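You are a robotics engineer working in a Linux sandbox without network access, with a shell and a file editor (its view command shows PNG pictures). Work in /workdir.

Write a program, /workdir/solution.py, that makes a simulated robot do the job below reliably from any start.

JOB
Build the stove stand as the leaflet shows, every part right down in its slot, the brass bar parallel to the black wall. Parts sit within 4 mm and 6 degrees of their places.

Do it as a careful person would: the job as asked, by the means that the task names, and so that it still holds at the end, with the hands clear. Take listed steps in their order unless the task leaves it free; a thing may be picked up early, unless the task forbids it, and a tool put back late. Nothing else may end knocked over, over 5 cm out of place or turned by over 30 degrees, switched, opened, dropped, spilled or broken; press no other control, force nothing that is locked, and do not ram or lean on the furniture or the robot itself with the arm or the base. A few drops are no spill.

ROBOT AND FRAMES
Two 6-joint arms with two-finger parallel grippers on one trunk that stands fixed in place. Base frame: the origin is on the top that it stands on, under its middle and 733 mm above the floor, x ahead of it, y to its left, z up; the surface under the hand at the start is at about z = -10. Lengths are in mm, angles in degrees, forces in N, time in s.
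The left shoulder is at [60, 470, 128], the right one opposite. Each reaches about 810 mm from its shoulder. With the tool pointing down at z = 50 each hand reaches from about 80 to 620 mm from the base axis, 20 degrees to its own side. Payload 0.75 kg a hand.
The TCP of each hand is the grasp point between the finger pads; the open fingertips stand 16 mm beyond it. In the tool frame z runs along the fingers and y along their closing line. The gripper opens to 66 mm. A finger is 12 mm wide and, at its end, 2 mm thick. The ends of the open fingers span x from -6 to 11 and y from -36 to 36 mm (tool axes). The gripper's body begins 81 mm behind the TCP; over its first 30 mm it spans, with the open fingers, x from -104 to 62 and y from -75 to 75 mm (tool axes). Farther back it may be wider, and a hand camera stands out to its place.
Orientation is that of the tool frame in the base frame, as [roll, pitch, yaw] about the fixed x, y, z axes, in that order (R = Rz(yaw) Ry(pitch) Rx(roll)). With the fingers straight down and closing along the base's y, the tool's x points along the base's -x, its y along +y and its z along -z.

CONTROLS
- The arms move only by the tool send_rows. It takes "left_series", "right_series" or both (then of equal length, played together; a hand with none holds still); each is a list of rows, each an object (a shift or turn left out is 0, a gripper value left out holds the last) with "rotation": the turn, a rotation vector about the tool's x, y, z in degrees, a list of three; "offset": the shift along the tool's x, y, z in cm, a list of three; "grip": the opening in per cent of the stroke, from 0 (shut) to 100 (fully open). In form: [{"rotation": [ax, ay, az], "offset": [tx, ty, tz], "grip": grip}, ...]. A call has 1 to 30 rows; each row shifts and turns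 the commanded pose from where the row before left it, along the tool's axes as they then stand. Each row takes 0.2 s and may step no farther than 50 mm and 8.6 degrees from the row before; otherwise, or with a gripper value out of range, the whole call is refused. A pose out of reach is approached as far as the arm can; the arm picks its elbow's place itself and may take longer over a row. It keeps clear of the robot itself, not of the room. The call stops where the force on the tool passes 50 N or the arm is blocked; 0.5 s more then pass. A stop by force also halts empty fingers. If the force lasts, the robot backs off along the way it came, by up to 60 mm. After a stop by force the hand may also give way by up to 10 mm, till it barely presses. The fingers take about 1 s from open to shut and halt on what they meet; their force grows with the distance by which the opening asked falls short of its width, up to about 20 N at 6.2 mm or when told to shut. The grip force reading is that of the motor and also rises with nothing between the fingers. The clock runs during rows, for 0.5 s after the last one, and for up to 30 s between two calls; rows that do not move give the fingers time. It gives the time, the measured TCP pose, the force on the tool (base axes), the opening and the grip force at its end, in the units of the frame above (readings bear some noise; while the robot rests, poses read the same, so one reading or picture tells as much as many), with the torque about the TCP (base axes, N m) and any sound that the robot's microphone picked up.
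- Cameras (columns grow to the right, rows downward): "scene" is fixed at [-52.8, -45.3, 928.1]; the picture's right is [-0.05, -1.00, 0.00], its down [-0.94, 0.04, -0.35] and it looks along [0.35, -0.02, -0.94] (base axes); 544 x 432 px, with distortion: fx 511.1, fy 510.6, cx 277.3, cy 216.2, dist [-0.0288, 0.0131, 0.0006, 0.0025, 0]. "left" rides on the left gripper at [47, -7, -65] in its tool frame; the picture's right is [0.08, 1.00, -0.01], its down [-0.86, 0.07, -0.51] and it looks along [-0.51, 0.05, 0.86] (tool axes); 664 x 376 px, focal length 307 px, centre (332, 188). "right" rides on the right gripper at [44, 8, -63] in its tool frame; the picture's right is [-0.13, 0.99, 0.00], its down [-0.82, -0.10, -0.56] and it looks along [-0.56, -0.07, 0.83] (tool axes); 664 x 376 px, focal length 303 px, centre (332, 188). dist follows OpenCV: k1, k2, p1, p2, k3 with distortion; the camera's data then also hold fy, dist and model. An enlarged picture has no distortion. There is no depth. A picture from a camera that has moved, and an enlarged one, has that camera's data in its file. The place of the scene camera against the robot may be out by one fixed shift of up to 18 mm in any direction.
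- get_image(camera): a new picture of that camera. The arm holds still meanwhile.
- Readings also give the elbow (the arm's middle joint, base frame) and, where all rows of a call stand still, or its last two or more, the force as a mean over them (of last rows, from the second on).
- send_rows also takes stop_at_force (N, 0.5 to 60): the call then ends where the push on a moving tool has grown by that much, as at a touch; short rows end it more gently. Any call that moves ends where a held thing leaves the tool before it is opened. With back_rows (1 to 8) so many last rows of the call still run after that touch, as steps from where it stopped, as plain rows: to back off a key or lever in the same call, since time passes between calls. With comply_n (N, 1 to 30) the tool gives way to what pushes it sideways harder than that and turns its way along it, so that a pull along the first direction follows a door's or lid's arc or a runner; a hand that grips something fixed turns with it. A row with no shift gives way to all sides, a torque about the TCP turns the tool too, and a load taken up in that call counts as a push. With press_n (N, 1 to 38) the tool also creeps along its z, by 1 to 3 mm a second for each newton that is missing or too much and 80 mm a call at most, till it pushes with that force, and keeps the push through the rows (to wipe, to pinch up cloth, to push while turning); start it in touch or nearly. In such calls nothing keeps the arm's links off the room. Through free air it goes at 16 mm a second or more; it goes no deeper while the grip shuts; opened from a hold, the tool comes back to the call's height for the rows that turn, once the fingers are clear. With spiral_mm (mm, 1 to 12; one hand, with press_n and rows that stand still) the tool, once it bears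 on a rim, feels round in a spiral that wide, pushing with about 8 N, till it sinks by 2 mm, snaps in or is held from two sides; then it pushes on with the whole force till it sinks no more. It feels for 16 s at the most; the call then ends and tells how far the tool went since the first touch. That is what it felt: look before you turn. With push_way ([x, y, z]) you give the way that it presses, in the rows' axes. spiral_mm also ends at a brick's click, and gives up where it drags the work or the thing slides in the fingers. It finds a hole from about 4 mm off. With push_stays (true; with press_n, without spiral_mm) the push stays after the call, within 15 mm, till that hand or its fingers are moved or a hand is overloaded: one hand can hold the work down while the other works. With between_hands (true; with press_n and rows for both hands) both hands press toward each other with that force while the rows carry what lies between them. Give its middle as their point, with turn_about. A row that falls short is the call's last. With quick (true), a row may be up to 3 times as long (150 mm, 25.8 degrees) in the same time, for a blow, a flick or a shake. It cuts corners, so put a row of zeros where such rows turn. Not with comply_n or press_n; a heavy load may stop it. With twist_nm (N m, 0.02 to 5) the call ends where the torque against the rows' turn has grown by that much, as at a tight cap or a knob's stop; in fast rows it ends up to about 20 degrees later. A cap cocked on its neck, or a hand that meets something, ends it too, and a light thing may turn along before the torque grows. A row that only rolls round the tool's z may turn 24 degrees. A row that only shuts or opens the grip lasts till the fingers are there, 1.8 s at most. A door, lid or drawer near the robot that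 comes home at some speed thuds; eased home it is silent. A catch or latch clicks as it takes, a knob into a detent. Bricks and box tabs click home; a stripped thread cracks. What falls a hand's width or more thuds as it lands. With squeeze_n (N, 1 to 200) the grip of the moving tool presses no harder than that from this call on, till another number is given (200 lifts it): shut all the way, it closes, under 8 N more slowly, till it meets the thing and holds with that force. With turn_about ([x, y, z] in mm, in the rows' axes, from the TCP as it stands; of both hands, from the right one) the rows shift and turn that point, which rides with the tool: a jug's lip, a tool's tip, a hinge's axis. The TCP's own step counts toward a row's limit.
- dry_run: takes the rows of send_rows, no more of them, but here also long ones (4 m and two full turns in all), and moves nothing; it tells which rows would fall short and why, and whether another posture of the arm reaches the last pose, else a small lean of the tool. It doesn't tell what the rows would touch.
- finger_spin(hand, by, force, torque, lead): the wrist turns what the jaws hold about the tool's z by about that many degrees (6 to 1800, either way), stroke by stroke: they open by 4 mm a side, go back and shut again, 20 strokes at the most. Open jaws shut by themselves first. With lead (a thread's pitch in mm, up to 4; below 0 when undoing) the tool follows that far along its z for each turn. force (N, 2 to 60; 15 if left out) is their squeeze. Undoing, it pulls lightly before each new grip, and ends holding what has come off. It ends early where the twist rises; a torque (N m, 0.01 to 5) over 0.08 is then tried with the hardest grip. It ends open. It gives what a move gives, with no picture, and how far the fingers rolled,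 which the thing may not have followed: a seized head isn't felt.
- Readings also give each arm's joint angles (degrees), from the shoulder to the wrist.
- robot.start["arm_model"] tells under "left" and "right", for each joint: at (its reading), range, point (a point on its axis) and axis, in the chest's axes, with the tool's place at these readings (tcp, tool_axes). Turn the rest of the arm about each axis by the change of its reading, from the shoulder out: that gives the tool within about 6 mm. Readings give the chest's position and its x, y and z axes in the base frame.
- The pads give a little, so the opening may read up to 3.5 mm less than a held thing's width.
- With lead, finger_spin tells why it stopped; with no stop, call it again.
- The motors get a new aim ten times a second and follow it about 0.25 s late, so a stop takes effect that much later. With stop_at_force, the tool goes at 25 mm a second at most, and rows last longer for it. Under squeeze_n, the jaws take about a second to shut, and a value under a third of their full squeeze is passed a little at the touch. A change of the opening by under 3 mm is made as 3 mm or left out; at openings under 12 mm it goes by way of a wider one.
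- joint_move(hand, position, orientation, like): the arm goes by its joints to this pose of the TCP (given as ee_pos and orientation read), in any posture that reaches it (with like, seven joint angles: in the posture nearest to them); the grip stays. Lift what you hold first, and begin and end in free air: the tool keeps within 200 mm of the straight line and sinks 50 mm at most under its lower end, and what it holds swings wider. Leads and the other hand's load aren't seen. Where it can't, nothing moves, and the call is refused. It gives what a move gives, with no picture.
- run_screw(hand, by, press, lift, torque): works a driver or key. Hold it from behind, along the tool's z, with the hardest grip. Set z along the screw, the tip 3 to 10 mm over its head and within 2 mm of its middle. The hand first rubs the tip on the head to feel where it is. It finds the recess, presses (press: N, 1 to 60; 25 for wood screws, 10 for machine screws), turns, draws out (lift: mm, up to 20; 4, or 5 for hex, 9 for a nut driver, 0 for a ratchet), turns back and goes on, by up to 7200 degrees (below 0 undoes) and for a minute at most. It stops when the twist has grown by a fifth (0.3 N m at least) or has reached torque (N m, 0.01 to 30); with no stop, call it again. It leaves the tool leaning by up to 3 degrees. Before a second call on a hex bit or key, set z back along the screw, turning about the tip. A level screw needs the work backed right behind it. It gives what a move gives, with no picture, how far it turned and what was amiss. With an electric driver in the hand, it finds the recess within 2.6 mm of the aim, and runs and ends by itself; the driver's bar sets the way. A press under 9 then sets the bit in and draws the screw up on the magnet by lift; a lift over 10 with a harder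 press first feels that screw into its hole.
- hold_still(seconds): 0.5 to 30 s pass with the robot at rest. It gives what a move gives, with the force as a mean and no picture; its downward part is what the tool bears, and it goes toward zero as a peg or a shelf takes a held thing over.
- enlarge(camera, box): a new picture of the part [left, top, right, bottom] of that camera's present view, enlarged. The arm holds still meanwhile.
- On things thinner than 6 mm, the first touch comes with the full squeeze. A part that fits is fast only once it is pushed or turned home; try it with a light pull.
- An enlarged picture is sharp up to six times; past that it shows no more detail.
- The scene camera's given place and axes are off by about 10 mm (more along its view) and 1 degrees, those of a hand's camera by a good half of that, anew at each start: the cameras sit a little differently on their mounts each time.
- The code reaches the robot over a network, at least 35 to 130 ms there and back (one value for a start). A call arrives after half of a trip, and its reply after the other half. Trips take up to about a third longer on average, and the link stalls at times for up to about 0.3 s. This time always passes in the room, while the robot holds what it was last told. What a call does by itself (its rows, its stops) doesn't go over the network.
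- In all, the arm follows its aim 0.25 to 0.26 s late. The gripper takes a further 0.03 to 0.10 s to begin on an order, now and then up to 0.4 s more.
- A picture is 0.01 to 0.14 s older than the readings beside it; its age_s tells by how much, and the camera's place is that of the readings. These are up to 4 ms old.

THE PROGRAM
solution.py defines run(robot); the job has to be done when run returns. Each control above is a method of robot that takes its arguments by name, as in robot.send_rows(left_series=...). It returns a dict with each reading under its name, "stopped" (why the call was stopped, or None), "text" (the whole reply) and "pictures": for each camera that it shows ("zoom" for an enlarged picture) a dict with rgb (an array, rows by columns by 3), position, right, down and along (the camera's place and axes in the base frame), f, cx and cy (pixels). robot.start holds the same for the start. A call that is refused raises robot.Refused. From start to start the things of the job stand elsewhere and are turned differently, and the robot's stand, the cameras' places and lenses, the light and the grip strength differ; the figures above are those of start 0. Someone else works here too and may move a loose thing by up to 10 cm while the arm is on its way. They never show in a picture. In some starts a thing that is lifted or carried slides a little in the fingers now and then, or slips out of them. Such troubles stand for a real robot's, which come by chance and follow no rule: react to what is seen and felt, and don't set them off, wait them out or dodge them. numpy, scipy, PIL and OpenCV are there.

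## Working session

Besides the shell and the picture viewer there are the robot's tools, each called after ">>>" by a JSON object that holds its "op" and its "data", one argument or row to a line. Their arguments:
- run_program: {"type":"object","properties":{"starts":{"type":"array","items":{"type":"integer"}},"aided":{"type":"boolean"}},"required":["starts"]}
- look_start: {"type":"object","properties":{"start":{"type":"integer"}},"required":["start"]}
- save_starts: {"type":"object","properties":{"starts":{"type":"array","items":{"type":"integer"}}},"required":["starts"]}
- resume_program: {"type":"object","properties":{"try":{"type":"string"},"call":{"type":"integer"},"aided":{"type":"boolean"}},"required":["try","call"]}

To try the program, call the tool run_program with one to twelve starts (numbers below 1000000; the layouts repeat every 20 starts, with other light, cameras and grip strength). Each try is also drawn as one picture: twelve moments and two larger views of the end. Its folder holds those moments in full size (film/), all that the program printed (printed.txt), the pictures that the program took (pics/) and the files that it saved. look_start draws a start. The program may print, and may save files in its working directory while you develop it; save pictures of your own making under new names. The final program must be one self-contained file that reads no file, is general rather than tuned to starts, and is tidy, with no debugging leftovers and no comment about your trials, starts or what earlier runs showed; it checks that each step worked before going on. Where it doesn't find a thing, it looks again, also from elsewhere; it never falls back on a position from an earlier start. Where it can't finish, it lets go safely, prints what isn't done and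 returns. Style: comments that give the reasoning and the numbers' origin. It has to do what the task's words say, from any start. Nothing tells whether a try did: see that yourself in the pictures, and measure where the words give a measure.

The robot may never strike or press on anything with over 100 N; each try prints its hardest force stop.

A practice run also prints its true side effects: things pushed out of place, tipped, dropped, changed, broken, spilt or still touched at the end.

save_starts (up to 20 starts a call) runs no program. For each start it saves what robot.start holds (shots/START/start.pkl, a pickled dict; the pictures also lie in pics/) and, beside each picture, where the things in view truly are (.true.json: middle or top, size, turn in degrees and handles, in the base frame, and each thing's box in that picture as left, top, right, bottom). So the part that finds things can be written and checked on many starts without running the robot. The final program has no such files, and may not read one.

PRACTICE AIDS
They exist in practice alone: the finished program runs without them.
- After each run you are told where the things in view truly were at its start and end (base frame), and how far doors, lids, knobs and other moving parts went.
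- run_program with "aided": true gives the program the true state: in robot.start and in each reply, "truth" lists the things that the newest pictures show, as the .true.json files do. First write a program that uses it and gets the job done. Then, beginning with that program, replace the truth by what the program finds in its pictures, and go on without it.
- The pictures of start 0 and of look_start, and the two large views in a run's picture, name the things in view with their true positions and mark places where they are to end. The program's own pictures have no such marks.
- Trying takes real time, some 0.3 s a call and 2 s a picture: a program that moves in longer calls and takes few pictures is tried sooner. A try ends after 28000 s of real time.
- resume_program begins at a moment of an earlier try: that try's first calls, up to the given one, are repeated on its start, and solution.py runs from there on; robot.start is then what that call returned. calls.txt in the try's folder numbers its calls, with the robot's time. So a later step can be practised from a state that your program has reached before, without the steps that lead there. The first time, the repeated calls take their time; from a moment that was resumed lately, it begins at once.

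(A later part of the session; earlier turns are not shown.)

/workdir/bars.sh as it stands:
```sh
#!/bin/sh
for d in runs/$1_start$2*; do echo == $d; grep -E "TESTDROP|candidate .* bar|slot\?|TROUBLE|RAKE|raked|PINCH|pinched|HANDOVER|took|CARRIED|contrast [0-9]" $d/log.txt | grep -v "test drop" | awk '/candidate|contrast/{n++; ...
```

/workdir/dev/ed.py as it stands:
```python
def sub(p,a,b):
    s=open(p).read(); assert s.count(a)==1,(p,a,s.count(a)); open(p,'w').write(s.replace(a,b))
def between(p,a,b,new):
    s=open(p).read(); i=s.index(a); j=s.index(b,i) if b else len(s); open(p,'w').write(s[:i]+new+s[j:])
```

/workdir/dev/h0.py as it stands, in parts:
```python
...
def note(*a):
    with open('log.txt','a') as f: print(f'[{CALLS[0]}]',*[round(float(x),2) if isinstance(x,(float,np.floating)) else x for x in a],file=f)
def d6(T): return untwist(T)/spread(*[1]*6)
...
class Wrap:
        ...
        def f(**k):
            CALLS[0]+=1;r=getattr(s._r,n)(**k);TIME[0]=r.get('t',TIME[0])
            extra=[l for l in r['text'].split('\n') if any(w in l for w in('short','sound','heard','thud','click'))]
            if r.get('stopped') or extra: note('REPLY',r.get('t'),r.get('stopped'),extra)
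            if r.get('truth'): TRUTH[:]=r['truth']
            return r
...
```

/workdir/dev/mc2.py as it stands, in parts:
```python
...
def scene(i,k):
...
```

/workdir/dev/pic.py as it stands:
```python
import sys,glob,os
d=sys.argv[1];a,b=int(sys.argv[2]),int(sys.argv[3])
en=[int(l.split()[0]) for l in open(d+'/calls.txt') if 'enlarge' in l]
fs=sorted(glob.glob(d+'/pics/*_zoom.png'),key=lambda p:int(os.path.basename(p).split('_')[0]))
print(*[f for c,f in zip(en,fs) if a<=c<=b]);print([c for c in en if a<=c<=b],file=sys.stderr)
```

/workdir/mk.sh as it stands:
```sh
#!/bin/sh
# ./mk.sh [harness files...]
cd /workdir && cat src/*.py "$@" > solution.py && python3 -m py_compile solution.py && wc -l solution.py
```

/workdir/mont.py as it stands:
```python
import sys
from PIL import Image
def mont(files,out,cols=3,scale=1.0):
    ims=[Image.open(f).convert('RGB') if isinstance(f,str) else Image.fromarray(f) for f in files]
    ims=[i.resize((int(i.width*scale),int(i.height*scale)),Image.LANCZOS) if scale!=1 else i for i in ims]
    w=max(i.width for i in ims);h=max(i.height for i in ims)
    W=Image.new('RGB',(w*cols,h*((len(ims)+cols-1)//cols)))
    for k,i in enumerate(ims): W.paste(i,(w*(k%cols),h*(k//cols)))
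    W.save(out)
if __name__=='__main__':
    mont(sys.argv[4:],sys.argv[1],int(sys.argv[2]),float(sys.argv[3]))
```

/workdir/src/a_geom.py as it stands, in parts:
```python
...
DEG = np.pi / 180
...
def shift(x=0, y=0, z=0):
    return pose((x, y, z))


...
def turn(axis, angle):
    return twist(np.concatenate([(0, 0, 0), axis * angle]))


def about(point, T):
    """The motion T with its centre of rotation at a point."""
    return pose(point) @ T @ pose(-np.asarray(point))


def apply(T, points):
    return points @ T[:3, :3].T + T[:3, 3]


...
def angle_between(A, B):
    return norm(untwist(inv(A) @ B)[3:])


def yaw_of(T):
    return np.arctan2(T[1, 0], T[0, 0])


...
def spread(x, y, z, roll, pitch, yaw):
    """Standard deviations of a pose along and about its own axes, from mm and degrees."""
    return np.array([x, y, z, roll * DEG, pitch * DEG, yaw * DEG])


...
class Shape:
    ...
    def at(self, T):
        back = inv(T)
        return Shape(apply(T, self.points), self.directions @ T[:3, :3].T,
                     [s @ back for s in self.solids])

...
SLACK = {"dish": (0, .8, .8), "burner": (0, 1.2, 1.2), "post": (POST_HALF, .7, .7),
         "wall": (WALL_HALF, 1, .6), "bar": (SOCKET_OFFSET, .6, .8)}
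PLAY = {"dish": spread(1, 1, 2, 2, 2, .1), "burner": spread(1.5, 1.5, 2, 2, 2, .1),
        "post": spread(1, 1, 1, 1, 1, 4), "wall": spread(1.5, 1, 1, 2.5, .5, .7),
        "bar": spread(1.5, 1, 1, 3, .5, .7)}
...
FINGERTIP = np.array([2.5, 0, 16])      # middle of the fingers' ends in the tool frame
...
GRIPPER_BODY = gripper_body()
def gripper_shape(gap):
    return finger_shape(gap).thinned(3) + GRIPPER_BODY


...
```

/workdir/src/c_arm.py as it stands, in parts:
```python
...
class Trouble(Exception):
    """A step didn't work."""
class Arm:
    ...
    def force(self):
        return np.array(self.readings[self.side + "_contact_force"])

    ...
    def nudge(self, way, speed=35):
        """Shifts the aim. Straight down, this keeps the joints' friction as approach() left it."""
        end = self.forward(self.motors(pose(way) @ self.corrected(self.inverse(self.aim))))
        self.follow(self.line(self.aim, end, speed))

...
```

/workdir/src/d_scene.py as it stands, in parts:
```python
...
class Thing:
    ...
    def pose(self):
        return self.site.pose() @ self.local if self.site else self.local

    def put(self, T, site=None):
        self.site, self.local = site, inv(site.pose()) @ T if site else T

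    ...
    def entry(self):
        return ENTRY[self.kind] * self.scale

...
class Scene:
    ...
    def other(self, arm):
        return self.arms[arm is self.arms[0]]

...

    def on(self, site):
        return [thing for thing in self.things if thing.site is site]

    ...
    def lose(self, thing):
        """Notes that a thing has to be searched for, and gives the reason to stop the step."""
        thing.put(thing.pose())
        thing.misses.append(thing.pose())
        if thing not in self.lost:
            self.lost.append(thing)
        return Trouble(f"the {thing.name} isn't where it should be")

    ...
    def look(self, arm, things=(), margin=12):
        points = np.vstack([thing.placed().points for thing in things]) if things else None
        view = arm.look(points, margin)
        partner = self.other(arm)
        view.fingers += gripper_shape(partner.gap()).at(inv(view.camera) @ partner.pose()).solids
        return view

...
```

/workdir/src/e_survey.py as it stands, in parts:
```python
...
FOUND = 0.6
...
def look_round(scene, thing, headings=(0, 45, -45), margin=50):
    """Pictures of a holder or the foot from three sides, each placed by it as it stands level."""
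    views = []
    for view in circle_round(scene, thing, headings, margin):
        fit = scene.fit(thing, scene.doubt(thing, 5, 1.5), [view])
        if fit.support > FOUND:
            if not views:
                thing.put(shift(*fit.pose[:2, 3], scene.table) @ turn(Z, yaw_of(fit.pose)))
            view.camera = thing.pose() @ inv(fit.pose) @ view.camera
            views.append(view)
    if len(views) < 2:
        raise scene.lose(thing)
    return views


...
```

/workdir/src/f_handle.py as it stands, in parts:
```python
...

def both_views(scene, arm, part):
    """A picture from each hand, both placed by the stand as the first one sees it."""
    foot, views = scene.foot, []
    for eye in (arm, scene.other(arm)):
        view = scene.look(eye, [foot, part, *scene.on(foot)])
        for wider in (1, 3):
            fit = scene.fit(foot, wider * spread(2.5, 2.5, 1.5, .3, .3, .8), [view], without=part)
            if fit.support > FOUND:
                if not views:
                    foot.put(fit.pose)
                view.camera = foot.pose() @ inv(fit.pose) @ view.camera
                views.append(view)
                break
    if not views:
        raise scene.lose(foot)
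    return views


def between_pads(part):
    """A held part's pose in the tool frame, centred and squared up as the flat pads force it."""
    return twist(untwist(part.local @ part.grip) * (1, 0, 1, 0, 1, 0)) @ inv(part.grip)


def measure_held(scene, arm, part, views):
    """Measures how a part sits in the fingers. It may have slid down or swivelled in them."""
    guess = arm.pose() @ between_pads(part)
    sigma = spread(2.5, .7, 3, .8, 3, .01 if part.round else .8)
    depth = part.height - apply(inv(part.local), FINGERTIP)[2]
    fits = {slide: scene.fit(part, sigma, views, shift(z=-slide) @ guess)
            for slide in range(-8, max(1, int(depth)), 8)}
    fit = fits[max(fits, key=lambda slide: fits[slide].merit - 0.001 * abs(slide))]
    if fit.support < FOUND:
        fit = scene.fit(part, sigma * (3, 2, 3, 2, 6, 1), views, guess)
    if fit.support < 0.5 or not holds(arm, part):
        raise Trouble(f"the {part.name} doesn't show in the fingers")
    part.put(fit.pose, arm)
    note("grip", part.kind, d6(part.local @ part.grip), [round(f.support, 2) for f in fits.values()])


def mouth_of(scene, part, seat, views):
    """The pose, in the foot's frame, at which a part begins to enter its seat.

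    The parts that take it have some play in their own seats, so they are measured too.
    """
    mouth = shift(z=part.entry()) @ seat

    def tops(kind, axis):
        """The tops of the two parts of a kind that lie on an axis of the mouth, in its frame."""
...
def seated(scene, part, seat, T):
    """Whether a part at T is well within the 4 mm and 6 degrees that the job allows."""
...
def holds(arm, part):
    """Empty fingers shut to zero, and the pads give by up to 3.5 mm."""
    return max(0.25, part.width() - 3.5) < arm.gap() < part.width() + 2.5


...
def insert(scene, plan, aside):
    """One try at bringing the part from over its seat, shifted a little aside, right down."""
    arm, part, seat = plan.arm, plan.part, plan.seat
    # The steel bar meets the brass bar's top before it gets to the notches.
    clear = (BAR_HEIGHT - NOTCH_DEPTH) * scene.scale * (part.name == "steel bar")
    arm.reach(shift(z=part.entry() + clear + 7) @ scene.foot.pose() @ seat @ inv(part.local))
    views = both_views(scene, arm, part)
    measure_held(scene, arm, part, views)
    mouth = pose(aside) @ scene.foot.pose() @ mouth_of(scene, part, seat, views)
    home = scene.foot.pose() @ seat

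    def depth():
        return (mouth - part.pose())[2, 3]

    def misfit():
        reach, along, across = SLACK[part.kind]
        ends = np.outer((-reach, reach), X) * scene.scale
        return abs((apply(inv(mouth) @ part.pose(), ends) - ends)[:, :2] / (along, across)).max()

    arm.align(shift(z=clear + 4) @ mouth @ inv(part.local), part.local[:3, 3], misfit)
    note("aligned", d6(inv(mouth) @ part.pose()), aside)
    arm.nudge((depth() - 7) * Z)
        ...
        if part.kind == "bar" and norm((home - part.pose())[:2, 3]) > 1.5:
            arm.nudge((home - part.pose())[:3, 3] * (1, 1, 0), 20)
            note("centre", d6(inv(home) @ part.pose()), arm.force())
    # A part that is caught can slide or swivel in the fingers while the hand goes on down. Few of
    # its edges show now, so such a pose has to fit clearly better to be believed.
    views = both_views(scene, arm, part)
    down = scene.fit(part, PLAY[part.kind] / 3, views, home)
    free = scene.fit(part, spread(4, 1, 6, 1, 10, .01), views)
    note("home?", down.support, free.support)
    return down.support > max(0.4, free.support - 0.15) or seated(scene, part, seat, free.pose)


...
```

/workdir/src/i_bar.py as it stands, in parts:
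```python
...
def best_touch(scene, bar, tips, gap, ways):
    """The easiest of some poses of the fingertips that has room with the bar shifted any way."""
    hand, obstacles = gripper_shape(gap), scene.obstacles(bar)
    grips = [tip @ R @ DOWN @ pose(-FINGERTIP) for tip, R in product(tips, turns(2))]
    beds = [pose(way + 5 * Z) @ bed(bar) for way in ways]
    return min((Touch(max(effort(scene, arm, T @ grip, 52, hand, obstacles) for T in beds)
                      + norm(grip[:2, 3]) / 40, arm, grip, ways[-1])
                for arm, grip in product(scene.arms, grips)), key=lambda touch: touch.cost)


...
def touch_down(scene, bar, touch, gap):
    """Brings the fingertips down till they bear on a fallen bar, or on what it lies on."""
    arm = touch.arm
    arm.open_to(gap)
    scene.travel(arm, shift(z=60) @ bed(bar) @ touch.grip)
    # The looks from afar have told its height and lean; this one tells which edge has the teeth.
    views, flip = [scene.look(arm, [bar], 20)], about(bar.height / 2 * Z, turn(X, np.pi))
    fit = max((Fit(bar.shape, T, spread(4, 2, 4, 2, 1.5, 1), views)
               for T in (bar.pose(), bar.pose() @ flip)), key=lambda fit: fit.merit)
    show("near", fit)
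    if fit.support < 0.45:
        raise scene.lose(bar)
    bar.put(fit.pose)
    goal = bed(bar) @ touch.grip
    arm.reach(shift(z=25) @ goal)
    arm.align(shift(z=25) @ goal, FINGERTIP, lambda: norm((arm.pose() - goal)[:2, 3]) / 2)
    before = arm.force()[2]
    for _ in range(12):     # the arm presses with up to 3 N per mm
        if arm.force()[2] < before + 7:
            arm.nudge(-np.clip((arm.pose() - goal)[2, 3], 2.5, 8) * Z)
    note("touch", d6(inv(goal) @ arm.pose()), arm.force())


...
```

```bash
cd /workdir && ./bars.sh 035 66 70 | cut -c1-190
```

```text
== runs/035_start66
[417] TESTDROP [ 299.88 -123.34  169.91]
1 x [431] candidate brass bar 0.64 [ 286.94 -105.07   -6.15] [0.24 3.71] 0.83 557 [-0.43  0.9   0.06
[431] slot? [(0.64, 0)]
5 x [437] candidate brass bar 0.62 [ 286.79 -105.07   -4.65] [0.38 1.53] 0.89 383 [ 0.42 -0.91  0.03
[437] slot? [(0.64, 0), (0.76, 0), (0.65, 0), (0.71, 0), (0.71, 0), (0.62, 0)]
[437] PINCH right [-38.96   0.    16.  ] 1.77
[448] pinched 0.0 22.28 [ 0.   0.8 15.2]
[448] TROUBLE the brass bar isn't where it should be
2 x [459] candidate brass bar 0.6 [ 287.09 -105.09   -6.07] [0.25 3.37] 0.87 591 [-0.43  0.9   0.06]
[459] slot? [(0.54, 0), (0.48, 0)]
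6 x [465] candidate brass bar 0.62 [ 287.43 -104.38   -4.67] [0.41 2.01] 0.89 421 [ 0.42 -0.91  0.04
[465] slot? [(0.54, 0), (0.48, 0), (0.65, 0), (0.56, 0), (0.6, 0), (0.52, 0), (0.6, 0), (0.5, 0)]
[472] slot? [(0.54, 0), (0.48, 0), (0.65, 0), (0.56, 0), (0.6, 0), (0.52, 0), (0.6, 0), (0.5, 0)]
9 x [480] candidate brass bar 0.63 [ 287.25 -104.59   -3.32] [0.66 2.88] 0.97 553 [-0.42  0.9   0.05
[480] slot? [(0.54, 0), (0.48, 0), (0.65, 0), (0.56, 0), (0.6, 0), (0.52, 0), (0.6, 0), (0.5, 0), (0
[480] PINCH right [-17.69   0.    16.  ] 1.14
[497] pinched 0.0 22.28 [0.4 1.5 7.3]
1 x [508] candidate brass bar 0.65 [ 286.47 -105.08   -6.14] [0.18 3.75] 0.84 553 [-0.43  0.9   0.07
[508] slot? [(0.53, 0)]
7 x [514] candidate brass bar 0.6 [ 295.43 -210.63   13.59] [ -2.21 -52.19] 0.94 444 [ 0.32 -0.52 -0
[514] slot? [(0.53, 0), (0.65, 0), (0.56, 0), (0.6, 0), (0.52, 0), (0.6, 0), (0.52, 0), (0.6, 0)]
[521] slot? [(0.53, 0), (0.65, 0), (0.56, 0), (0.6, 0), (0.52, 0), (0.6, 0), (0.52, 0), (0.6, 0)]
9 x [529] candidate brass bar 0.62 [ 286.49 -104.85   -3.62] [0.42 2.9 ] 0.96 557 [-0.42  0.9   0.05
[529] slot? [(0.53, 0), (0.65, 0), (0.56, 0), (0.6, 0), (0.52, 0), (0.6, 0), (0.52, 0), (0.6, 0), (0
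[529] PINCH right [-38.96   0.    16.  ] 1.77
[539] pinched 0.0 22.28 [ 1.1  3.5 13.5]
1 x [550] candidate brass bar 0.66 [ 286.36 -105.23   -6.17] [0.17 3.79] 0.85 561 [-0.43  0.9   0.07
[550] slot? [(0.42, 0)]
7 x [556] candidate brass bar 0.65 [ 293.44 -210.2    15.45] [ -3.9  -51.14] 0.96 482 [ 0.3  -0.55 -
[556] slot? [(0.42, 0), (0.53, 0), (0.46, 0), (0.47, 0), (0.4, 0), (0.48, 0), (0.39, 0), (0.65, 0)]
[563] slot? [(0.42, 0), (0.53, 0), (0.46, 0), (0.47, 0), (0.4, 0), (0.48, 0), (0.39, 0), (0.65, 0)]
9 x [571] candidate brass bar 0.62 [ 286.86 -104.49   -3.23] [0.49 2.83] 0.95 549 [-0.43  0.9   0.05
[571] slot? [(0.42, 0), (0.53, 0), (0.46, 0), (0.47, 0), (0.4, 0), (0.48, 0), (0.39, 0), (0.65, 0), 
[571] PINCH right [-12.69   0.    16.  ] 0.32
[584] pinched 0.0 22.28 [-1.2 -2.3 15.6]
1 x [595] candidate brass bar 0.66 [ 286.72 -105.46   -6.18] [0.22 3.61] 0.84 568 [-0.43  0.9   0.06
[595] slot? [(0.42, 0)]
6 x [601] candidate brass bar 0.63 [ 287.05 -105.01   -5.19] [0.  2.7] 0.9 433 [ 0.42 -0.9   0.05] [
[601] slot? [(0.42, 0), (0.52, 0), (0.42, 0), (0.47, 0), (0.4, 0), (0.47, 0), (0.39, 0)]
[608] slot? [(0.42, 0), (0.52, 0), (0.42, 0), (0.47, 0), (0.4, 0), (0.47, 0), (0.39, 0)]
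6 x [616] candidate brass bar 0.63 [ 287.8  -105.24   -4.3 ] [0.52 0.1 ] 0.86 578 [ 0.42 -0.91  0.  
[616] slot? [(0.42, 0), (0.52, 0), (0.42, 0), (0.47, 0), (0.4, 0), (0.47, 0), (0.39, 0), (0.46, 0), 
[616] PINCH right [-38.96   0.    16.  ] 1.77
[625] pinched 0.0 22.28 [0.6 2.  9. ]
```

```bash
cd /workdir && grep -n "touch\|near\|pinched" runs/035_start66/log.txt | cut -c1-160; python3 dev/pic.py runs/035_start66 430 445; ls runs/035_start66/ov | grep -i "near\|fallen" | head -20
```

```text
628:[441]     near [-0.65  0.07 -0.19 -3.42  0.36 -0.21] sup 0.93 98
630:[447] touch [-2.74  5.25 -5.33 -0.29 -1.16 -0.54] [-0.7  0.6 14.1]
631:[448] pinched 0.0 22.28 [ 0.   0.8 15.2]
712:[484]     near [ 3.83  4.07 -6.   -6.98  0.    0.32] sup 0.51 92
714:[496] touch [-1.18  4.42  8.71 -0.02 -0.97 -0.27] [0.6 1.8 8.8]
715:[497] pinched 0.0 22.28 [0.4 1.5 7.3]
796:[533]     near [-0.62  0.86 -0.46 -1.34  0.32 -0.45] sup 0.9 132
797:[538] touch [-0.83  3.17 -4.06 -0.76 -0.7  -0.21] [ 0.5  1.2 10.4]
798:[539] pinched 0.0 22.28 [ 1.1  3.5 13.5]
878:[574]     near [-1.32  4.92  6.52  2.37  2.36 -2.09] sup 0.54 128
881:[583] touch [-1.3   0.26  1.01 -0.07 -0.4   0.06] [-3.  -2.2 18.5]
882:[584] pinched 0.0 22.28 [-1.2 -2.3 15.6]
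955:[620]     near [-0.62  0.97 -0.25 -1.21  0.3  -0.12] sup 0.92 130
956:[624] touch [-1.25  3.15 -4.77 -0.25 -0.57 -0.31] [-0.9 -0.8  7.8]
957:[625] pinched 0.0 22.28 [0.6 2.  9. ]
runs/035_start66/pics/478_zoom.png runs/035_start66/pics/480_zoom.png runs/035_start66/pics/482_zoom.png runs/035_start66/pics/485_zoom.png runs/035_start66/pics/489_zoom.png
0431_brass_bar_fallen0.jpg
0431_brass_bar_fallen1.jpg
0431_brass_bar_fallen2.jpg
0437_brass_bar_fallen0.jpg
0437_brass_bar_fallen1.jpg
0437_brass_bar_fallen2.jpg
0441_near0.jpg
0459_brass_bar_fallen0.jpg
0459_brass_bar_fallen1.jpg
0459_brass_bar_fallen2.jpg
0465_brass_bar_fallen0.jpg
0465_brass_bar_fallen1.jpg
0465_brass_bar_fallen2.jpg
0480_brass_bar_fallen0.jpg
0480_brass_bar_fallen1.jpg
0480_brass_bar_fallen2.jpg
0484_near0.jpg
0508_brass_bar_fallen0.jpg
0508_brass_bar_fallen1.jpg
0508_brass_bar_fallen2.jpg[431, 433, 435, 437, 441]
```

```bash
cd /workdir && d=runs/035_start66/ov; python3 mont.py /tmp/m1.png 2 1 $d/0431_brass_bar_fallen0.jpg $d/0431_brass_bar_fallen1.jpg $d/0441_near0.jpg $d/0484_near0.jpg
```

```text
(no output)
```

View /tmp/m1.png

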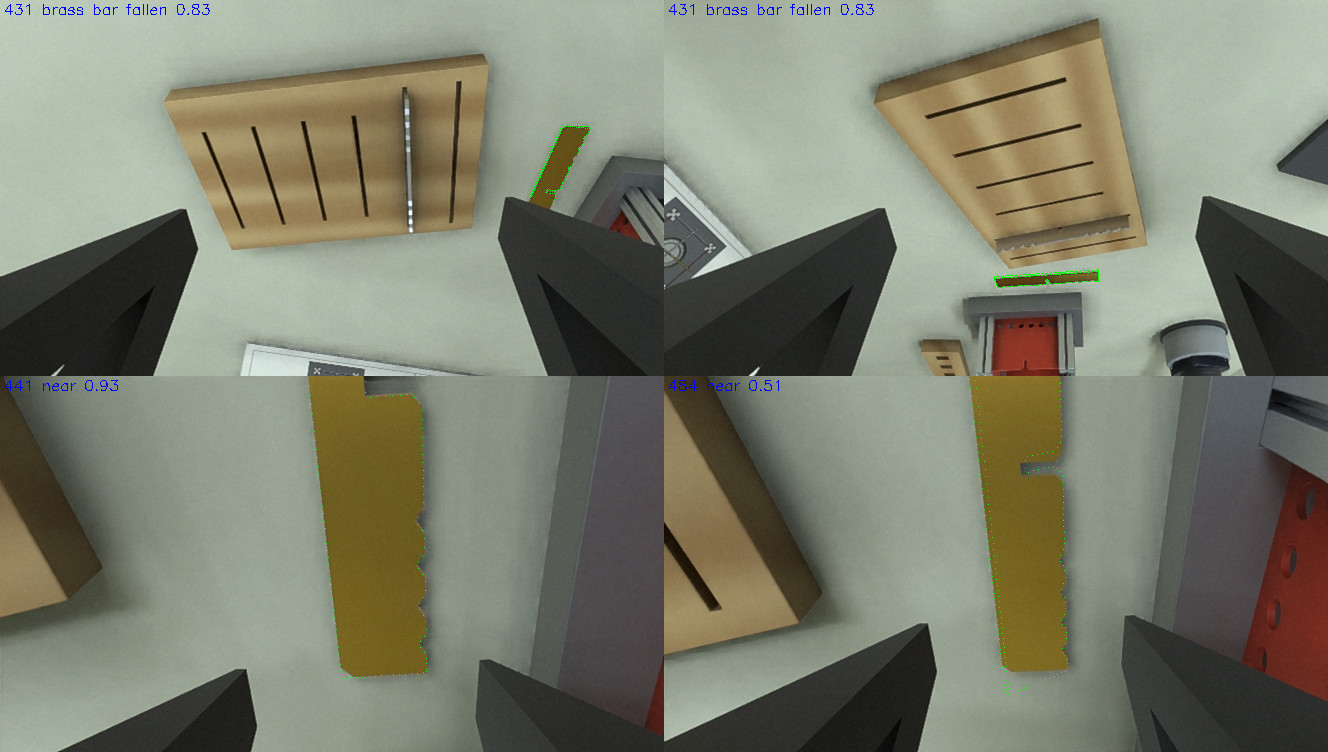

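```bash
cd /workdir && cat > /tmp/e1.py <<'E'
import sys; sys.path.insert(0,'dev')
from ed import *
sub('src/d_scene.py','''    def on(self, site):
''','''    def standing(self, T):
        """A pose put level on the table."""
        return shift(*T[:2, 3], self.table) @ turn(Z, yaw_of(T))

    def on(self, site):
''')
sub('src/e_survey.py','thing.put(shift(*fit.pose[:2, 3], scene.table) @ turn(Z, yaw_of(fit.pose)))','thing.put(scene.standing(fit.pose))')
between('src/f_handle.py','def both_views','def between_pads','''def both_views(scene, arm, part):
    """A picture from each hand, both placed by the stand as the first one sees it.

    Each fit starts from a level foot, so that a picture that shows little of it does no lasting harm.
    """
    foot, views = scene.foot, []
    for eye in (arm, scene.other(arm)):
        view = scene.look(eye, [foot, part, *scene.on(foot)])
        for wider in (1, 3):
            fit = scene.fit(foot, wider * spread(2.5, 2.5, 1.7, .35, .35, .8), [view],
                            scene.standing(foot.pose()), without=part)
            if fit.support > FOUND:
                if not views:
                    foot.put(fit.pose)
                view.camera = foot.pose() @ inv(fit.pose) @ view.camera
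                views.append(view)
                break
    if not views:
        raise scene.lose(foot)
    return views


''')
between('src/f_handle.py','def measure_held','def mouth_of','''def measure_held(scene, arm, part, views):
    """Measures how a part sits in the fingers. It may have slid down or swivelled in them."""
    guess = arm.pose() @ between_pads(part)
    sigma = spread(2.5, .7, 3, .8, 3, .01 if part.round else .8)
    depth = part.height - apply(inv(part.local), FINGERTIP)[2]
    fits = {slide: scene.fit(part, sigma, views, shift(z=-slide) @ guess)
            for slide in range(-8, max(1, int(depth)), 8)}
    fit = fits[max(fits, key=lambda slide: fits[slide].merit - 0.001 * abs(slide))]
    for angle in (0, 15, -15, 30, -30, 45, -45):
        if fit.support < FOUND:
            swivelled = arm.pose() @ about(FINGERTIP, turn(Y, angle * DEG)) @ between_pads(part)
            wide = scene.fit(part, sigma * (3, 2, 3, 2, 4, 1), views, swivelled)
            if wide.support > (FOUND + 0.05 if angle else fit.support):
                fit = wide
    if fit.support < 0.5 or not holds(arm, part):
        raise Trouble(f"the {part.name} doesn't show in the fingers")
    part.put(fit.pose, arm)
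    note("grip", part.kind, d6(part.local @ part.grip), [round(f.support, 2) for f in fits.values()])
    if angle_between(guess, fit.pose) > 15 * DEG:       # the hand's posture has to be planned anew
        raise Trouble(f"the {part.name} has swivelled in the fingers")


''')
sub('src/f_handle.py','''    home = scene.foot.pose() @ seat

    def depth():''','''    home = scene.foot.pose() @ seat
    reach, along, across = SLACK[part.kind]
    ends = np.outer((-reach, reach), X) * scene.scale

    def depth():''')
sub('src/f_handle.py','''        reach, along, across = SLACK[part.kind]
        ends = np.outer((-reach, reach), X) * scene.scale
        return abs(''','''        return abs(''')
sub('src/f_handle.py','''    views = both_views(scene, arm, part)
    down = scene.fit(part, PLAY[part.kind] / 3, views, home)
''','''    views = both_views(scene, arm, part)
    home = scene.foot.pose() @ seat
    down = scene.fit(part, PLAY[part.kind] / 3, views, home)
''')
sub('src/f_handle.py','''    note("home?", down.support, free.support)
    return down.support > max(0.4, free.support - 0.15) or seated(scene, part, seat, free.pose)
''','''    high = apply(free.pose - home, part.shape.points)[:, 2].max()
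    note("home?", high, down.support, free.support)
    return down.support > max(0.4, free.support - 0.15) or high < 3.5 + part.entry() / 12
''')
E
python3 /tmp/e1.py && cat dev/x32.py dev/x33.py && grep -n "^44[0-9]" runs/035_start66/calls.txt | cut -c1-120; head -3 runs/035_start66/calls.txt | cut -c1-200
```

```text
def run(robot):
    sc=restore(robot,'/workdir/runs/028_start96/ck314.pkl')
    try: build(sc);print('built')
    except Trouble as t: print(t)


# deliberate test drops of bars (SHORT: without building the stand)
RND=np.random.default_rng(int(time.time()*1e6)%2**31)
ARMED=[None]
_send=Arm.send
def send(self,rows):
    if ARMED[0] and ARMED[0][0] is self and 'offset' in rows[0]:
        n=ARMED[0][1]
        if n<len(rows):
            n=max(n,0);rows=[dict(r) for r in rows[:n+3]];rows[n]['grip']=9.;ARMED[0]=None
            r=dict(_send(self,rows));r['stopped']='test drop';note('TESTDROP',self.pose()[:3,3]);return r
        ARMED[0][1]-=len(rows)
    return _send(self,rows)
Arm.send=send
_rise=Scene.rise
WANT={'brass bar','steel bar'}
def rise(sc,arm):
    for p in sc.on(arm):
        if p.name in WANT: ARMED[0]=[arm,int(RND.integers(7,19))];WANT.remove(p.name)
    _rise(sc,arm)
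Scene.rise=rise
_recover=recover
def recover(sc,t):
    checkpoint(sc);_recover(sc,t)
440:440 781.7 s send_rows
441:441 781.8 s enlarge
442:442 784.2 s send_rows
443:443 786.4 s send_rows
444:444 787.6 s send_rows
445:445 788.8 s send_rows
446:446 790.0 s send_rows
447:447 791.0 s send_rows
448:448 792.4 s send_rows
449:449 793.4 s send_rows
1 0.8 s joint_move
2 1.8 s send_rows
3 2.6 s joint_move
```

```bash
cd /workdir && cat > dev/x36.py <<'E'

def run(robot):
    print(robot.start['text'][:900])
    for c,b in (('right',[150,60,500,260]),('scene',[230,150,390,280])):
        p=robot.enlarge(camera=c,box=b)['pictures']['zoom']
        cv2.imwrite(f'my_{c}.png',np.asarray(p['rgb'])[...,::-1])
    for g in (40,30,20):
        r=robot.send_rows(right_series=[{'grip':g},{}])
        print(r['right_ee_pos'],r['right_finger_gap'],r['right_contact_force'])
        p=robot.enlarge(camera='right',box=[150,60,500,260])['pictures']['zoom']
        cv2.imwrite(f'my_{g}.png',np.asarray(p['rgb'])[...,::-1])
E
./mk.sh dev/h0.py dev/x36.py
```

```text
2296 solution.py
```

>>> {"op": "resume_program", "data": {
  "try": "035_start66",
  "call": 447
}}

```text
start 66: the program ran to its end; ended at 795 s after 8 calls; force stops 0; side effects: ss wall0 is still touched; ss bar0 was dropped, not set down; picture: runs/036_start66/film.png
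truly, at the start (base frame, mm): cast foot middle [276.0, 18.0, 5.0], turned 22.0 degrees; priming dish middle [388.0, 102.0, 1.0], turned 10.0 degrees; purple burner middle [150.0, 275.0, 11.0], turned -116.0 degrees; grooved post middle [348.0, 326.0, 46.0], turned 104.0 degrees; grooved post middle [360.0, 277.0, 46.0], turned 104.0 degrees; grooved post middle [373.0, 228.0, 46.0], turned 104.0 degrees; grooved post middle [385.0, 178.0, 46.0], turned -161.0 degrees; vented wall middle [414.0, -363.0, 34.0], turned -143.0 degrees; vented wall middle [391.0, -331.0, 34.0], turned -143.0 degrees; vented wall middle [368.0, -300.0, 34.0], turned -143.0 degrees; port wall middle [345.0, -269.0, 34.0], turned -143.0 degrees; brass cross bar middle [299.0, -207.0, 16.0], turned -143.0 degrees; steel cross bar middle [322.0, -238.0, 16.0], turned -143.0 degrees; plate holder middle [356.0, -285.0, 3.0], turned -53.0 degrees; post holder middle [366.0, 252.0, 4.0], turned -76.0 degrees; leaflet middle [699.0, -8.0, 140.0], turned -77.0 degrees
truly, at the end (base frame, mm): cast foot middle [275.0, 16.0, 5.0], turned 23.0 degrees; priming dish middle [274.0, 16.0, 19.0], turned 66.0 degrees; purple burner middle [274.0, 17.0, 31.0], turned -122.0 degrees; grooved post middle [247.0, -52.0, 45.0], turned 23.0 degrees; grooved post middle [205.0, 44.0, 45.0], turned 112.0 degrees; grooved post middle [302.0, 86.0, 45.0], turned 113.0 degrees; grooved post middle [344.0, -10.0, 45.0], turned -157.0 degrees; vented wall middle [296.0, -31.0, 53.0], turned -156.0 degrees; vented wall middle [254.0, 65.0, 53.0], turned 24.0 degrees; vented wall middle [323.0, 39.0, 53.0], turned 113.0 degrees; port wall middle [226.0, -3.0, 53.0], turned -67.0 degrees; brass cross bar middle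 [290.0, -105.0, -6.0], turned -154.0 degrees; steel cross bar middle [323.0, -242.0, 16.0], turned -144.0 degrees; plate holder middle [357.0, -289.0, 3.0], turned -54.0 degrees; post holder middle [364.0, 255.0, 4.0], turned -76.0 degrees; leaflet middle [699.0, -8.0, 140.0], turned -77.0 degrees
t: 791.0
left_ee_pos: [321.2, 470.7, 315.7]
left_orientation: [179.8, 10.2, 179.0]
left_contact_force: [3.4, -0.5, 3.5]
left_wrist_torque: [0.03, 0.16, -0.02]
left_finger_gap: 65.5
left_gripper_force: 0.1
left_joint angles: [-0.2, -22.9, 0.0, 96.5, 0.0, 96.3, -1.2]
left_elbow: [-2.0, 470.0, 428.1]
right_ee_pos: [326.0, -77.5, 14.7]
right_orientation: [-178.3, 2.8, -147.3]
right_contact_force: [-0.2, -0.8, 13.9]
right_wrist_torque: [0.65, 0.43, 0.17]
right_finger_gap: 34.0
right_gripper_force: 0.1
right_joint angles: [57.0, 30.5, 0.0, 87.8, -3.1, 59.9, 25.9]
right_elbow: [171.0, -299.1, 356.0]
right joints allow a turn about the tool's z of: [140.0, -200.0]
chest position: [0.1, -0.1, 128.1]
chest axes: [[1.0, 0.0, 0.0001], [0.0, 1.0, 0.0], [-0.0001, 0.0, 1.0]]
[326.1, -77.4, 14.6] 26.0 [-0.9, -1.4, 15.2]
[326.1, -77.4, 14.6] 19.9 [-0.2, 0.3, 14.6]
[326.1, -77.5, 14.6] 12.9 [-0.4, -0.7, 15.5]
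```

```bash
cd /workdir && cat > /tmp/e2.py <<'E'
import sys; sys.path.insert(0,'dev')
from ed import *
sub('src/i_bar.py','''    hand, obstacles = gripper_shape(gap), scene.obstacles(bar)
    grips = [tip''','''    # The fingers may graze the table, but the body must not come to rest on the stand instead.
    hand, obstacles = gripper_shape(gap) + GRIPPER_BODY.at(shift(z=11)), scene.obstacles(bar)
    grips = [tip''')
E
python3 /tmp/e2.py; ./bars.sh 035 78 60 | cut -c1-170; grep -n "touch\|near" runs/035_start78/log.txt | cut -c1-140
```

```text
== runs/035_start78
[453] TESTDROP [ 243.78 -102.81  158.2 ]
4 x [467] candidate brass bar 0.65 [ 245.22 -146.99   17.92] [-0.1   0.38] 0.95 732 [ 0.22 -0.98  0.
[467] slot? [(0.78, 0), (0.73, 0), (0.64, 0), (0.65, 0)]
[467] PINCH right [-11.02   0.    16.  ] 0.3
[479] pinched 19.1 19.84 [ 0.7 -2.3 17. ]
[480] HANDOVER left 0.88 [200.    60.   188.81] [-17.75   0.    23.56   0.    -8.     0.  ]
[492] took 1.1 18.7
[530] TESTDROP [270.01 -18.88 151.08]
2 x [544] candidate steel bar 0.66 [281.24 -55.94  93.41] [ 5.32 11.2 ] 0.93 687 [0.1  0.98 0.19] [0
[544] slot? [(0.73, 0), (0.66, 0)]
[544] PINCH right [11.02  0.   16.  ] 0.31
[556] pinched 19.1 19.84 [ 2.6  1.9 14.4]
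[557] HANDOVER left 0.8 [280.   -60.   188.81] [22.7   0.   22.87  0.    8.    0.  ]
[559] TROUBLE stopped in row 6 (right hand): the held thing left the tool
4 x [572] candidate steel bar 0.67 [302.   -62.88  90.88] [ 5.44 10.11] 0.93 702 [-0.01  0.98  0.18]
[572] slot? [(0.75, 0), (0.6, 0), (0.63, 0), (0.67, 0)]
[572] PINCH right [11.02  0.   16.  ] 0.3
[589] pinched 15.5 19.84 [0.5 2.2 4.7]
[589] TROUBLE the steel bar isn't where it should be
3 x [600] candidate steel bar 0.65 [301.69 -62.69  91.1 ] [5.88 7.49] 0.93 771 [-0.02  0.99  0.13] [
[600] slot? [(0.61, 0), (0.49, 0), (0.53, 0)]
[606] slot? [(0.61, 0), (0.49, 0), (0.53, 0)]
2 x [612] candidate steel bar 0.63 [302.9  -61.39  91.35] [ 5.34 11.99] 0.88 712 [-0.    0.98  0.21]
[612] slot? [(0.61, 0), (0.49, 0), (0.53, 0), (0.6, 0), (0.51, 0)]
[619] slot? [(0.61, 0), (0.49, 0), (0.53, 0), (0.6, 0), (0.51, 0)]
[619] PINCH right [11.02  0.   16.  ] 0.3
[637] pinched 15.5 19.84 [2.  2.7 4.6]
3 x [648] candidate steel bar 0.66 [302.11 -65.13  90.97] [ 5.38 10.09] 0.92 688 [0.02 0.98 0.18] [0
[648] slot? [(0.5, 0), (0.39, 0), (0.42, 0)]
1 x [654] candidate steel bar 0.67 [301.49 -65.4   90.93] [6.05 5.18] 0.9 596 [0.02 1.   0.09] [0.16
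[654] slot? [(0.5, 0), (0.39, 0), (0.42, 0), (0.43, 0)]
2 x [660] candidate steel bar 0.64 [302.72 -63.59  91.02] [5.46 9.9 ] 0.91 721 [0.03 0.98 0.17] [0.2
[660] slot? [(0.5, 0), (0.39, 0), (0.42, 0), (0.43, 0), (0.49, 0), (0.4, 0)]
[667] slot? [(0.5, 0), (0.39, 0), (0.42, 0), (0.43, 0), (0.49, 0), (0.4, 0)]
[667] PINCH right [11.02  0.   16.  ] 0.31
[684] pinched 15.1 19.84 [1.7 1.8 3.6]
[695] slot? []
[701] slot? []
3 x [707] candidate steel bar 0.66 [302.87 -65.02  91.43] [ 5.3  13.18] 0.92 685 [0.04 0.97 0.23] [0
[707] slot? [(0.36, 0), (0.25, 0), (0.3, 0)]
[714] slot? [(0.36, 0), (0.25, 0), (0.3, 0)]
[714] PINCH right [11.02  0.   16.  ] 0.31
[731] pinched 15.1 19.84 [-0.3 -1.2  2.3]
652:[470]     near [ 3.18 -0.41  0.22 -3.45  0.06 -0.65] sup 0.94 284
654:[478] touch [-0.8   0.35  2.36 -0.18  0.26 -0.14] [-0.1 -1.3 16.5]
738:[547]     near [-1.77  1.23  2.17  2.32 -0.18  0.71] sup 0.92 246
739:[555] touch [-3.47  1.76  3.73 -0.46 -0.41  0.29] [ 2.   3.7 14. ]
767:[575]     near [-1.96  1.92  2.07  1.94 -0.11  0.89] sup 0.89 238
768:[588] touch [-3.27 -0.49 22.66  0.27 -0.04 -0.01] [1.5 1.2 2.9]
824:[622]     near [-2.44  1.75  1.52  1.6  -0.07  0.65] sup 0.9 239
826:[636] touch [-2.74 -1.61 23.24  0.14 -0.01  0.31] [1.7 1.8 2.7]
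884:[670]     near [-2.33  1.68  1.73  1.83 -0.18  0.92] sup 0.92 245
885:[683] touch [-3.77 -1.55 21.74 -0.04 -0.16  0.37] [0.  1.  2.2]
937:[717]     near [-1.61  1.66 -0.03  3.45  0.06  0.96] sup 0.87 232
938:[730] touch [-2.7  -2.24 22.83  0.05 -0.33  0.5 ] [0.7 2.1 1.6]
```

```bash
cd /workdir && cat > /tmp/e3.py <<'E'
import sys; sys.path.insert(0,'dev')
from ed import *
sub('src/i_bar.py','''    for _ in range(12):     # the arm presses with up to 3 N per mm
        if arm.force()[2] < before + 7:
            arm.nudge(-np.clip((arm.pose() - goal)[2, 3], 2.5, 8) * Z)
''','''    # The arm presses with up to 3 N per mm. On the stand, the fingers may find nothing to bear on.
    for _ in range(12):
        height = (arm.pose() - goal)[2, 3]
        if arm.force()[2] < before + 7 and height > -7:
            arm.nudge(-np.clip(height, 2.5, 8) * Z)
''')
E
python3 /tmp/e3.py; grep -h "touch \[" runs/03[345]_*/log.txt | sed 's/.*touch \[//' | awk '{print $3}' | sort -n | tr '\n' ' '; cat src/bb_overhead.py src/g_drag.py; ./mk.sh dev/h0.py
```

```text
-5.7 -5.33 -4.77 -4.06 -3.73 -2.72 -2.27 -2.26 -2.24 -2.23 -2.07 -1.93 -1.87 -1.75 -1.68 -0.09 0.11 0.17 0.35 0.42 0.5 0.72 0.76 0.88 1.01 1.06 1.12 1.21 1.22 1.27 1.35 1.52 1.56 1.66 1.73 1.85 1.9 1.9 2.13 2.19 2.2 2.21 2.25 2.29 2.31 2.35 2.36 2.38 2.48 2.57 2.62 2.65 2.65 3.36 3.4 3.44 3.55 3.73 5.03 8.71 9.64 10.44 11.64 21.74 22.66 22.83 23.24 

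# ---------------------------------------------------------------- searching the table

CELL = 3        # mm; about one pixel of a picture from across the table
# Ranges of hue (degrees) and saturation, wide enough for the cameras' colour casts.
COLOURS = {"wood": (12, 50, .33, .8), "brass": (24, 62, .6, 1), "purple": (255, 335, .25, 1),
           "red": (-25, 17, .35, 1), "grey": (0, 361, -1, .28)}


def coloured(rgb, colour):
    hue, saturation, _ = cv2.split(cv2.cvtColor(rgb, cv2.COLOR_RGB2HSV))
    first, last, palest, deepest = COLOURS[colour]
    return ((hue - first) % 360 < last - first) & (saturation > palest) & (saturation <= deepest)


def smoothed(values, width):
    return cv2.blur(values, (round(width / CELL),) * 2)


class Overhead:
    """What some views show of a stretch of the table, laid out as if seen from straight above.

    An edge that truly lies at a given height falls on the same cells from every side. The
    leaflet's drawings of the parts don't.
    """

    def __init__(self, views, middle, half, cover=()):
        self.views, self.cover, self.levels = views, list(cover), {}
        spans = [np.arange(m - h, m + h, CELL) for m, h in zip(middle, half)]
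        self.cells = np.stack(np.meshgrid(*spans, [0.0], indexing="ij"), axis=-1)[:, :, 0]

    def level(self, z):
        """Each view laid out at a height, and each one's say over each cell."""
        size = self.cells.shape[1::-1]
        coarse = self.cells[2::4, 2::4] + z * Z
        images = [view.sample(view.project(self.cells + z * Z)) for view in self.views]
        shown = [view.shows(coarse.reshape(-1, 3), self.cover).reshape(coarse.shape[:2])
                 for view in self.views]
        shown = np.array([cv2.resize(np.float32(s), size) > 0.9 for s in shown], np.float32)
        return zip(images, shown / (shown.sum(axis=0) + 0.3))

    def edges(self, z):
        """For each direction, how much better than its surroundings each cell shows an edge."""
        if z not in self.levels:
            total = np.zeros((BINS, *self.cells.shape[:2]), np.float32)
            for image, say in self.level(z):
                if say.any():
                    hits = np.maximum(0, 1 - edge_distances(*colour_gradient(image), 2) / 2.5)
                    total += say * (hits - np.array([smoothed(h, 45) for h in hits]) / 2)
            self.levels[z] = total
        return self.levels[z]

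    def tint(self, colour, z):
        """The share of the views in which each cell has a colour."""
        return sum(say * coloured(image, colour) for image, say in self.level(z))

    def read(self, values, points):
        index = np.round((points - self.cells[0, 0])[:, :2] / CELL).astype(int)
        return values[tuple(np.clip(index, 0, np.array(values.shape) - 1).T)]

    def scores(self, shape):
        """How well a shape's level edges that show from above are borne out, at each cell."""
        chosen = np.flatnonzero((abs(shape.directions[:, 2]) < 0.2)
                                & ~hidden(shape.points * (0.98, 0.98, 1), 1e5 * Z, shape.solids))
        chosen = chosen[::len(chosen) // 100 + 1]
        total = np.zeros(self.cells.shape[:2], np.float32)
        for (x, y, z), way in zip(shape.points[chosen], shape.directions[chosen]):
            hits = self.edges(4 * round(z / 4))[direction_bin(way[:2] * (-1, 1))]
            total += cv2.warpAffine(hits, np.array([[1, 0, -y / CELL], [0, 1, -x / CELL]]),
                                    hits.shape[::-1], flags=cv2.INTER_NEAREST)
        return total / len(chosen)

    def find(self, shape, rests, bonus=0, count=3):
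        """The best places for a shape in any of some poses over the origin, with their scores."""
        best, which = np.full(self.cells.shape[:2], -1.0), np.zeros(self.cells.shape[:2], int)
        for k, rest in enumerate(rests):
            scores = self.scores(shape.at(rest)) + bonus
            best, which = np.maximum(best, scores), np.where(scores > best, k, which)
        peaks = np.argwhere(best == cv2.dilate(best, np.ones((21, 21))))
        peaks = sorted(map(tuple, peaks), key=lambda cell: -best[cell])[:count]
        return [(best[cell], pose(self.cells[cell]) @ rests[which[cell]]) for cell in peaks]


# ---------------------------------------------------------------- sliding the foot

Drag = namedtuple("Drag", "cost stretch lever arm socket path")
EASY_REACH = 580        # from the shoulder to the wrist, with the elbow still bent by 36 degrees


def stretch(scene, foot, steps):
    """By how many mm the farthest of some seats overtaxes the arm that fetches its part."""
    result, pitch = -np.inf, 20 * DEG
    for name, seat in steps:
        part = scene.supply(name)[0]
        arm = scene.nearest_arm(part.pose()[:3, 3])
        top = apply(foot @ seat, (part.entry() + part.height + 10) * Z)
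        ways = np.array([(foot @ seat @ R)[:3, 0] for R in part.turns])
        wrists = top + arm.links[2] * (np.cos(pitch) * Z + np.sin(pitch) * ways)
        result = max(result, norm(wrists - arm.shoulder, axis=1).min() - EASY_REACH)
    return result


def hook(arm, point):
    """The tool's pose with the shut fingers' tips at a point."""
    T = arm.within_reach(pose(point) @ turn(Z, arm.bearing(point)) @ DOWN, 0.3)
    return T @ pose(-FINGERTIP)


def leverage(arm, point, way):
    """The lever by which a pull at a point loads the arm's weak first joint."""
    radius, T = (point - arm.shoulder) * (1, 1, 0), hook(arm, point)
    if arm.strain(shift(z=50) @ T) > 0.9 or -T[2, 2] < np.cos(30 * DEG):
        return np.inf
    # Pushing outward makes the hand bear down on the foot, which is worse than any lever.
    return abs(np.cross(radius, way)[2]) if radius @ way < 0 else norm(radius) + radius @ way


def possible_drags(scene, steps):
    """The straight pulls at a socket that keep the foot clear of everything, best by 15 mm."""
    s, start, obstacles = scene.scale, scene.foot.pose(), scene.obstacles(scene.foot)
    outline = bulk(rectangle(75 * s, 75 * s, 5), rectangle(75 * s, 75 * s, 12))
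    margin = min(3, distance(outline.at(start), obstacles) - 1)
    for (i, j), R in product(CORNERS, turns(24)):
        # The fingers' wedge goes 11 mm into a socket.
        socket = np.array([i * SOCKET_OFFSET, j * SOCKET_OFFSET, FOOT_TOP - 11]) * s
        step, path, room = 10 * R[:3, 0], [start], 15
        loads = [leverage(arm, apply(start, socket), R[:3, 0]) for arm in scene.arms]
        while len(path) < 20:
            # A flat thing that is pulled at one point swings round behind it like a trailer.
            # Pushed, it would swerve to either side.
            point = apply(path[-1], socket)
            lever = (point - path[-1][:3, 3]) * (1, 1, 0)
            swing = np.cross(lever, step)[2] / ((90 * s) ** 2 + lever @ lever)
            path = path + [pose(step) @ about(point, turn(Z, swing)) @ path[-1]]
            room = min(room, distance(outline.at(path[-1]), obstacles))
            if lever @ step < -200 or room < margin:
                break
            rest = max(stretch(scene, path[-1], steps), -12)
            yield Drag(rest + len(path) / 2 + min(loads) / 30 - 1.5 * room, rest, min(loads),
                       scene.arms[np.argmin(loads)], socket, path)


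def drag_foot(scene, arm, socket, path):
    """Pulls the foot through some poses, and tells whether the arm was strong enough."""
    foot = scene.foot
    scene.travel(arm, shift(z=50) @ hook(arm, apply(path[0], socket)))
    arm.open_to(STROKE)
    locate(scene, arm, foot)
    hooks = [hook(arm, apply(foot.pose() @ inv(path[0]) @ T, socket)) for T in path]
    arm.open_to(0)
    arm.reach(shift(z=17) @ hooks[0])
    arm.align(shift(z=17) @ hooks[0], FINGERTIP, lambda: norm((arm.pose() - hooks[0])[:2, 3]) / 2)
    arm.nudge((hooks[0] - arm.pose())[2, 3] * Z)
    came = arm.drag(hooks[1:])
    tip = apply(arm.pose(), FINGERTIP)
    end = min(path, key=lambda T: norm(apply(T, socket) - tip))
    foot.put(pose((tip - apply(end, socket)) * (1, 1, 0)) @ end)
    arm.lift(55)
    scene.face(arm, foot.pose()[:3, 3])
    arm.open_to(STROKE)
    view = scene.look(arm, [foot], 40)
    fit = max((scene.fit(foot, spread(6, 6, 2, .4, .4, 5), [view],
                         about(tip, turn(Z, swing * DEG)) @ foot.pose())
               for swing in range(-24, 25, 12)), key=lambda fit: fit.support)
    if fit.support < FOUND:
        raise scene.lose(foot)
    foot.put(fit.pose)
    return came


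def bring_foot_in_reach(scene, steps):
    """Slides the foot, which is too heavy to lift, till the arms can do some steps on it."""
    bearable = 700
    for _ in range(8):
        now = stretch(scene, scene.foot.pose(), steps)
        note("stretch", now)
        if now < 8:
            return
        drags = [drag for drag in possible_drags(scene, steps)
                 if drag.stretch < now - 7 and drag.lever < bearable]
        if not drags:
            return
        drag = min(drags, key=lambda drag: drag.cost)
        note("DRAG", now, drag.stretch, drag.lever, drag.arm.side, drag.socket, d6(inv(drag.path[0]) @ drag.path[-1]))
        # The forecast is rough, so look again after 80 mm.
        if not drag_foot(scene, drag.arm, drag.socket, drag.path[:9]):
            bearable = 0.7 * drag.lever
2288 solution.py
```

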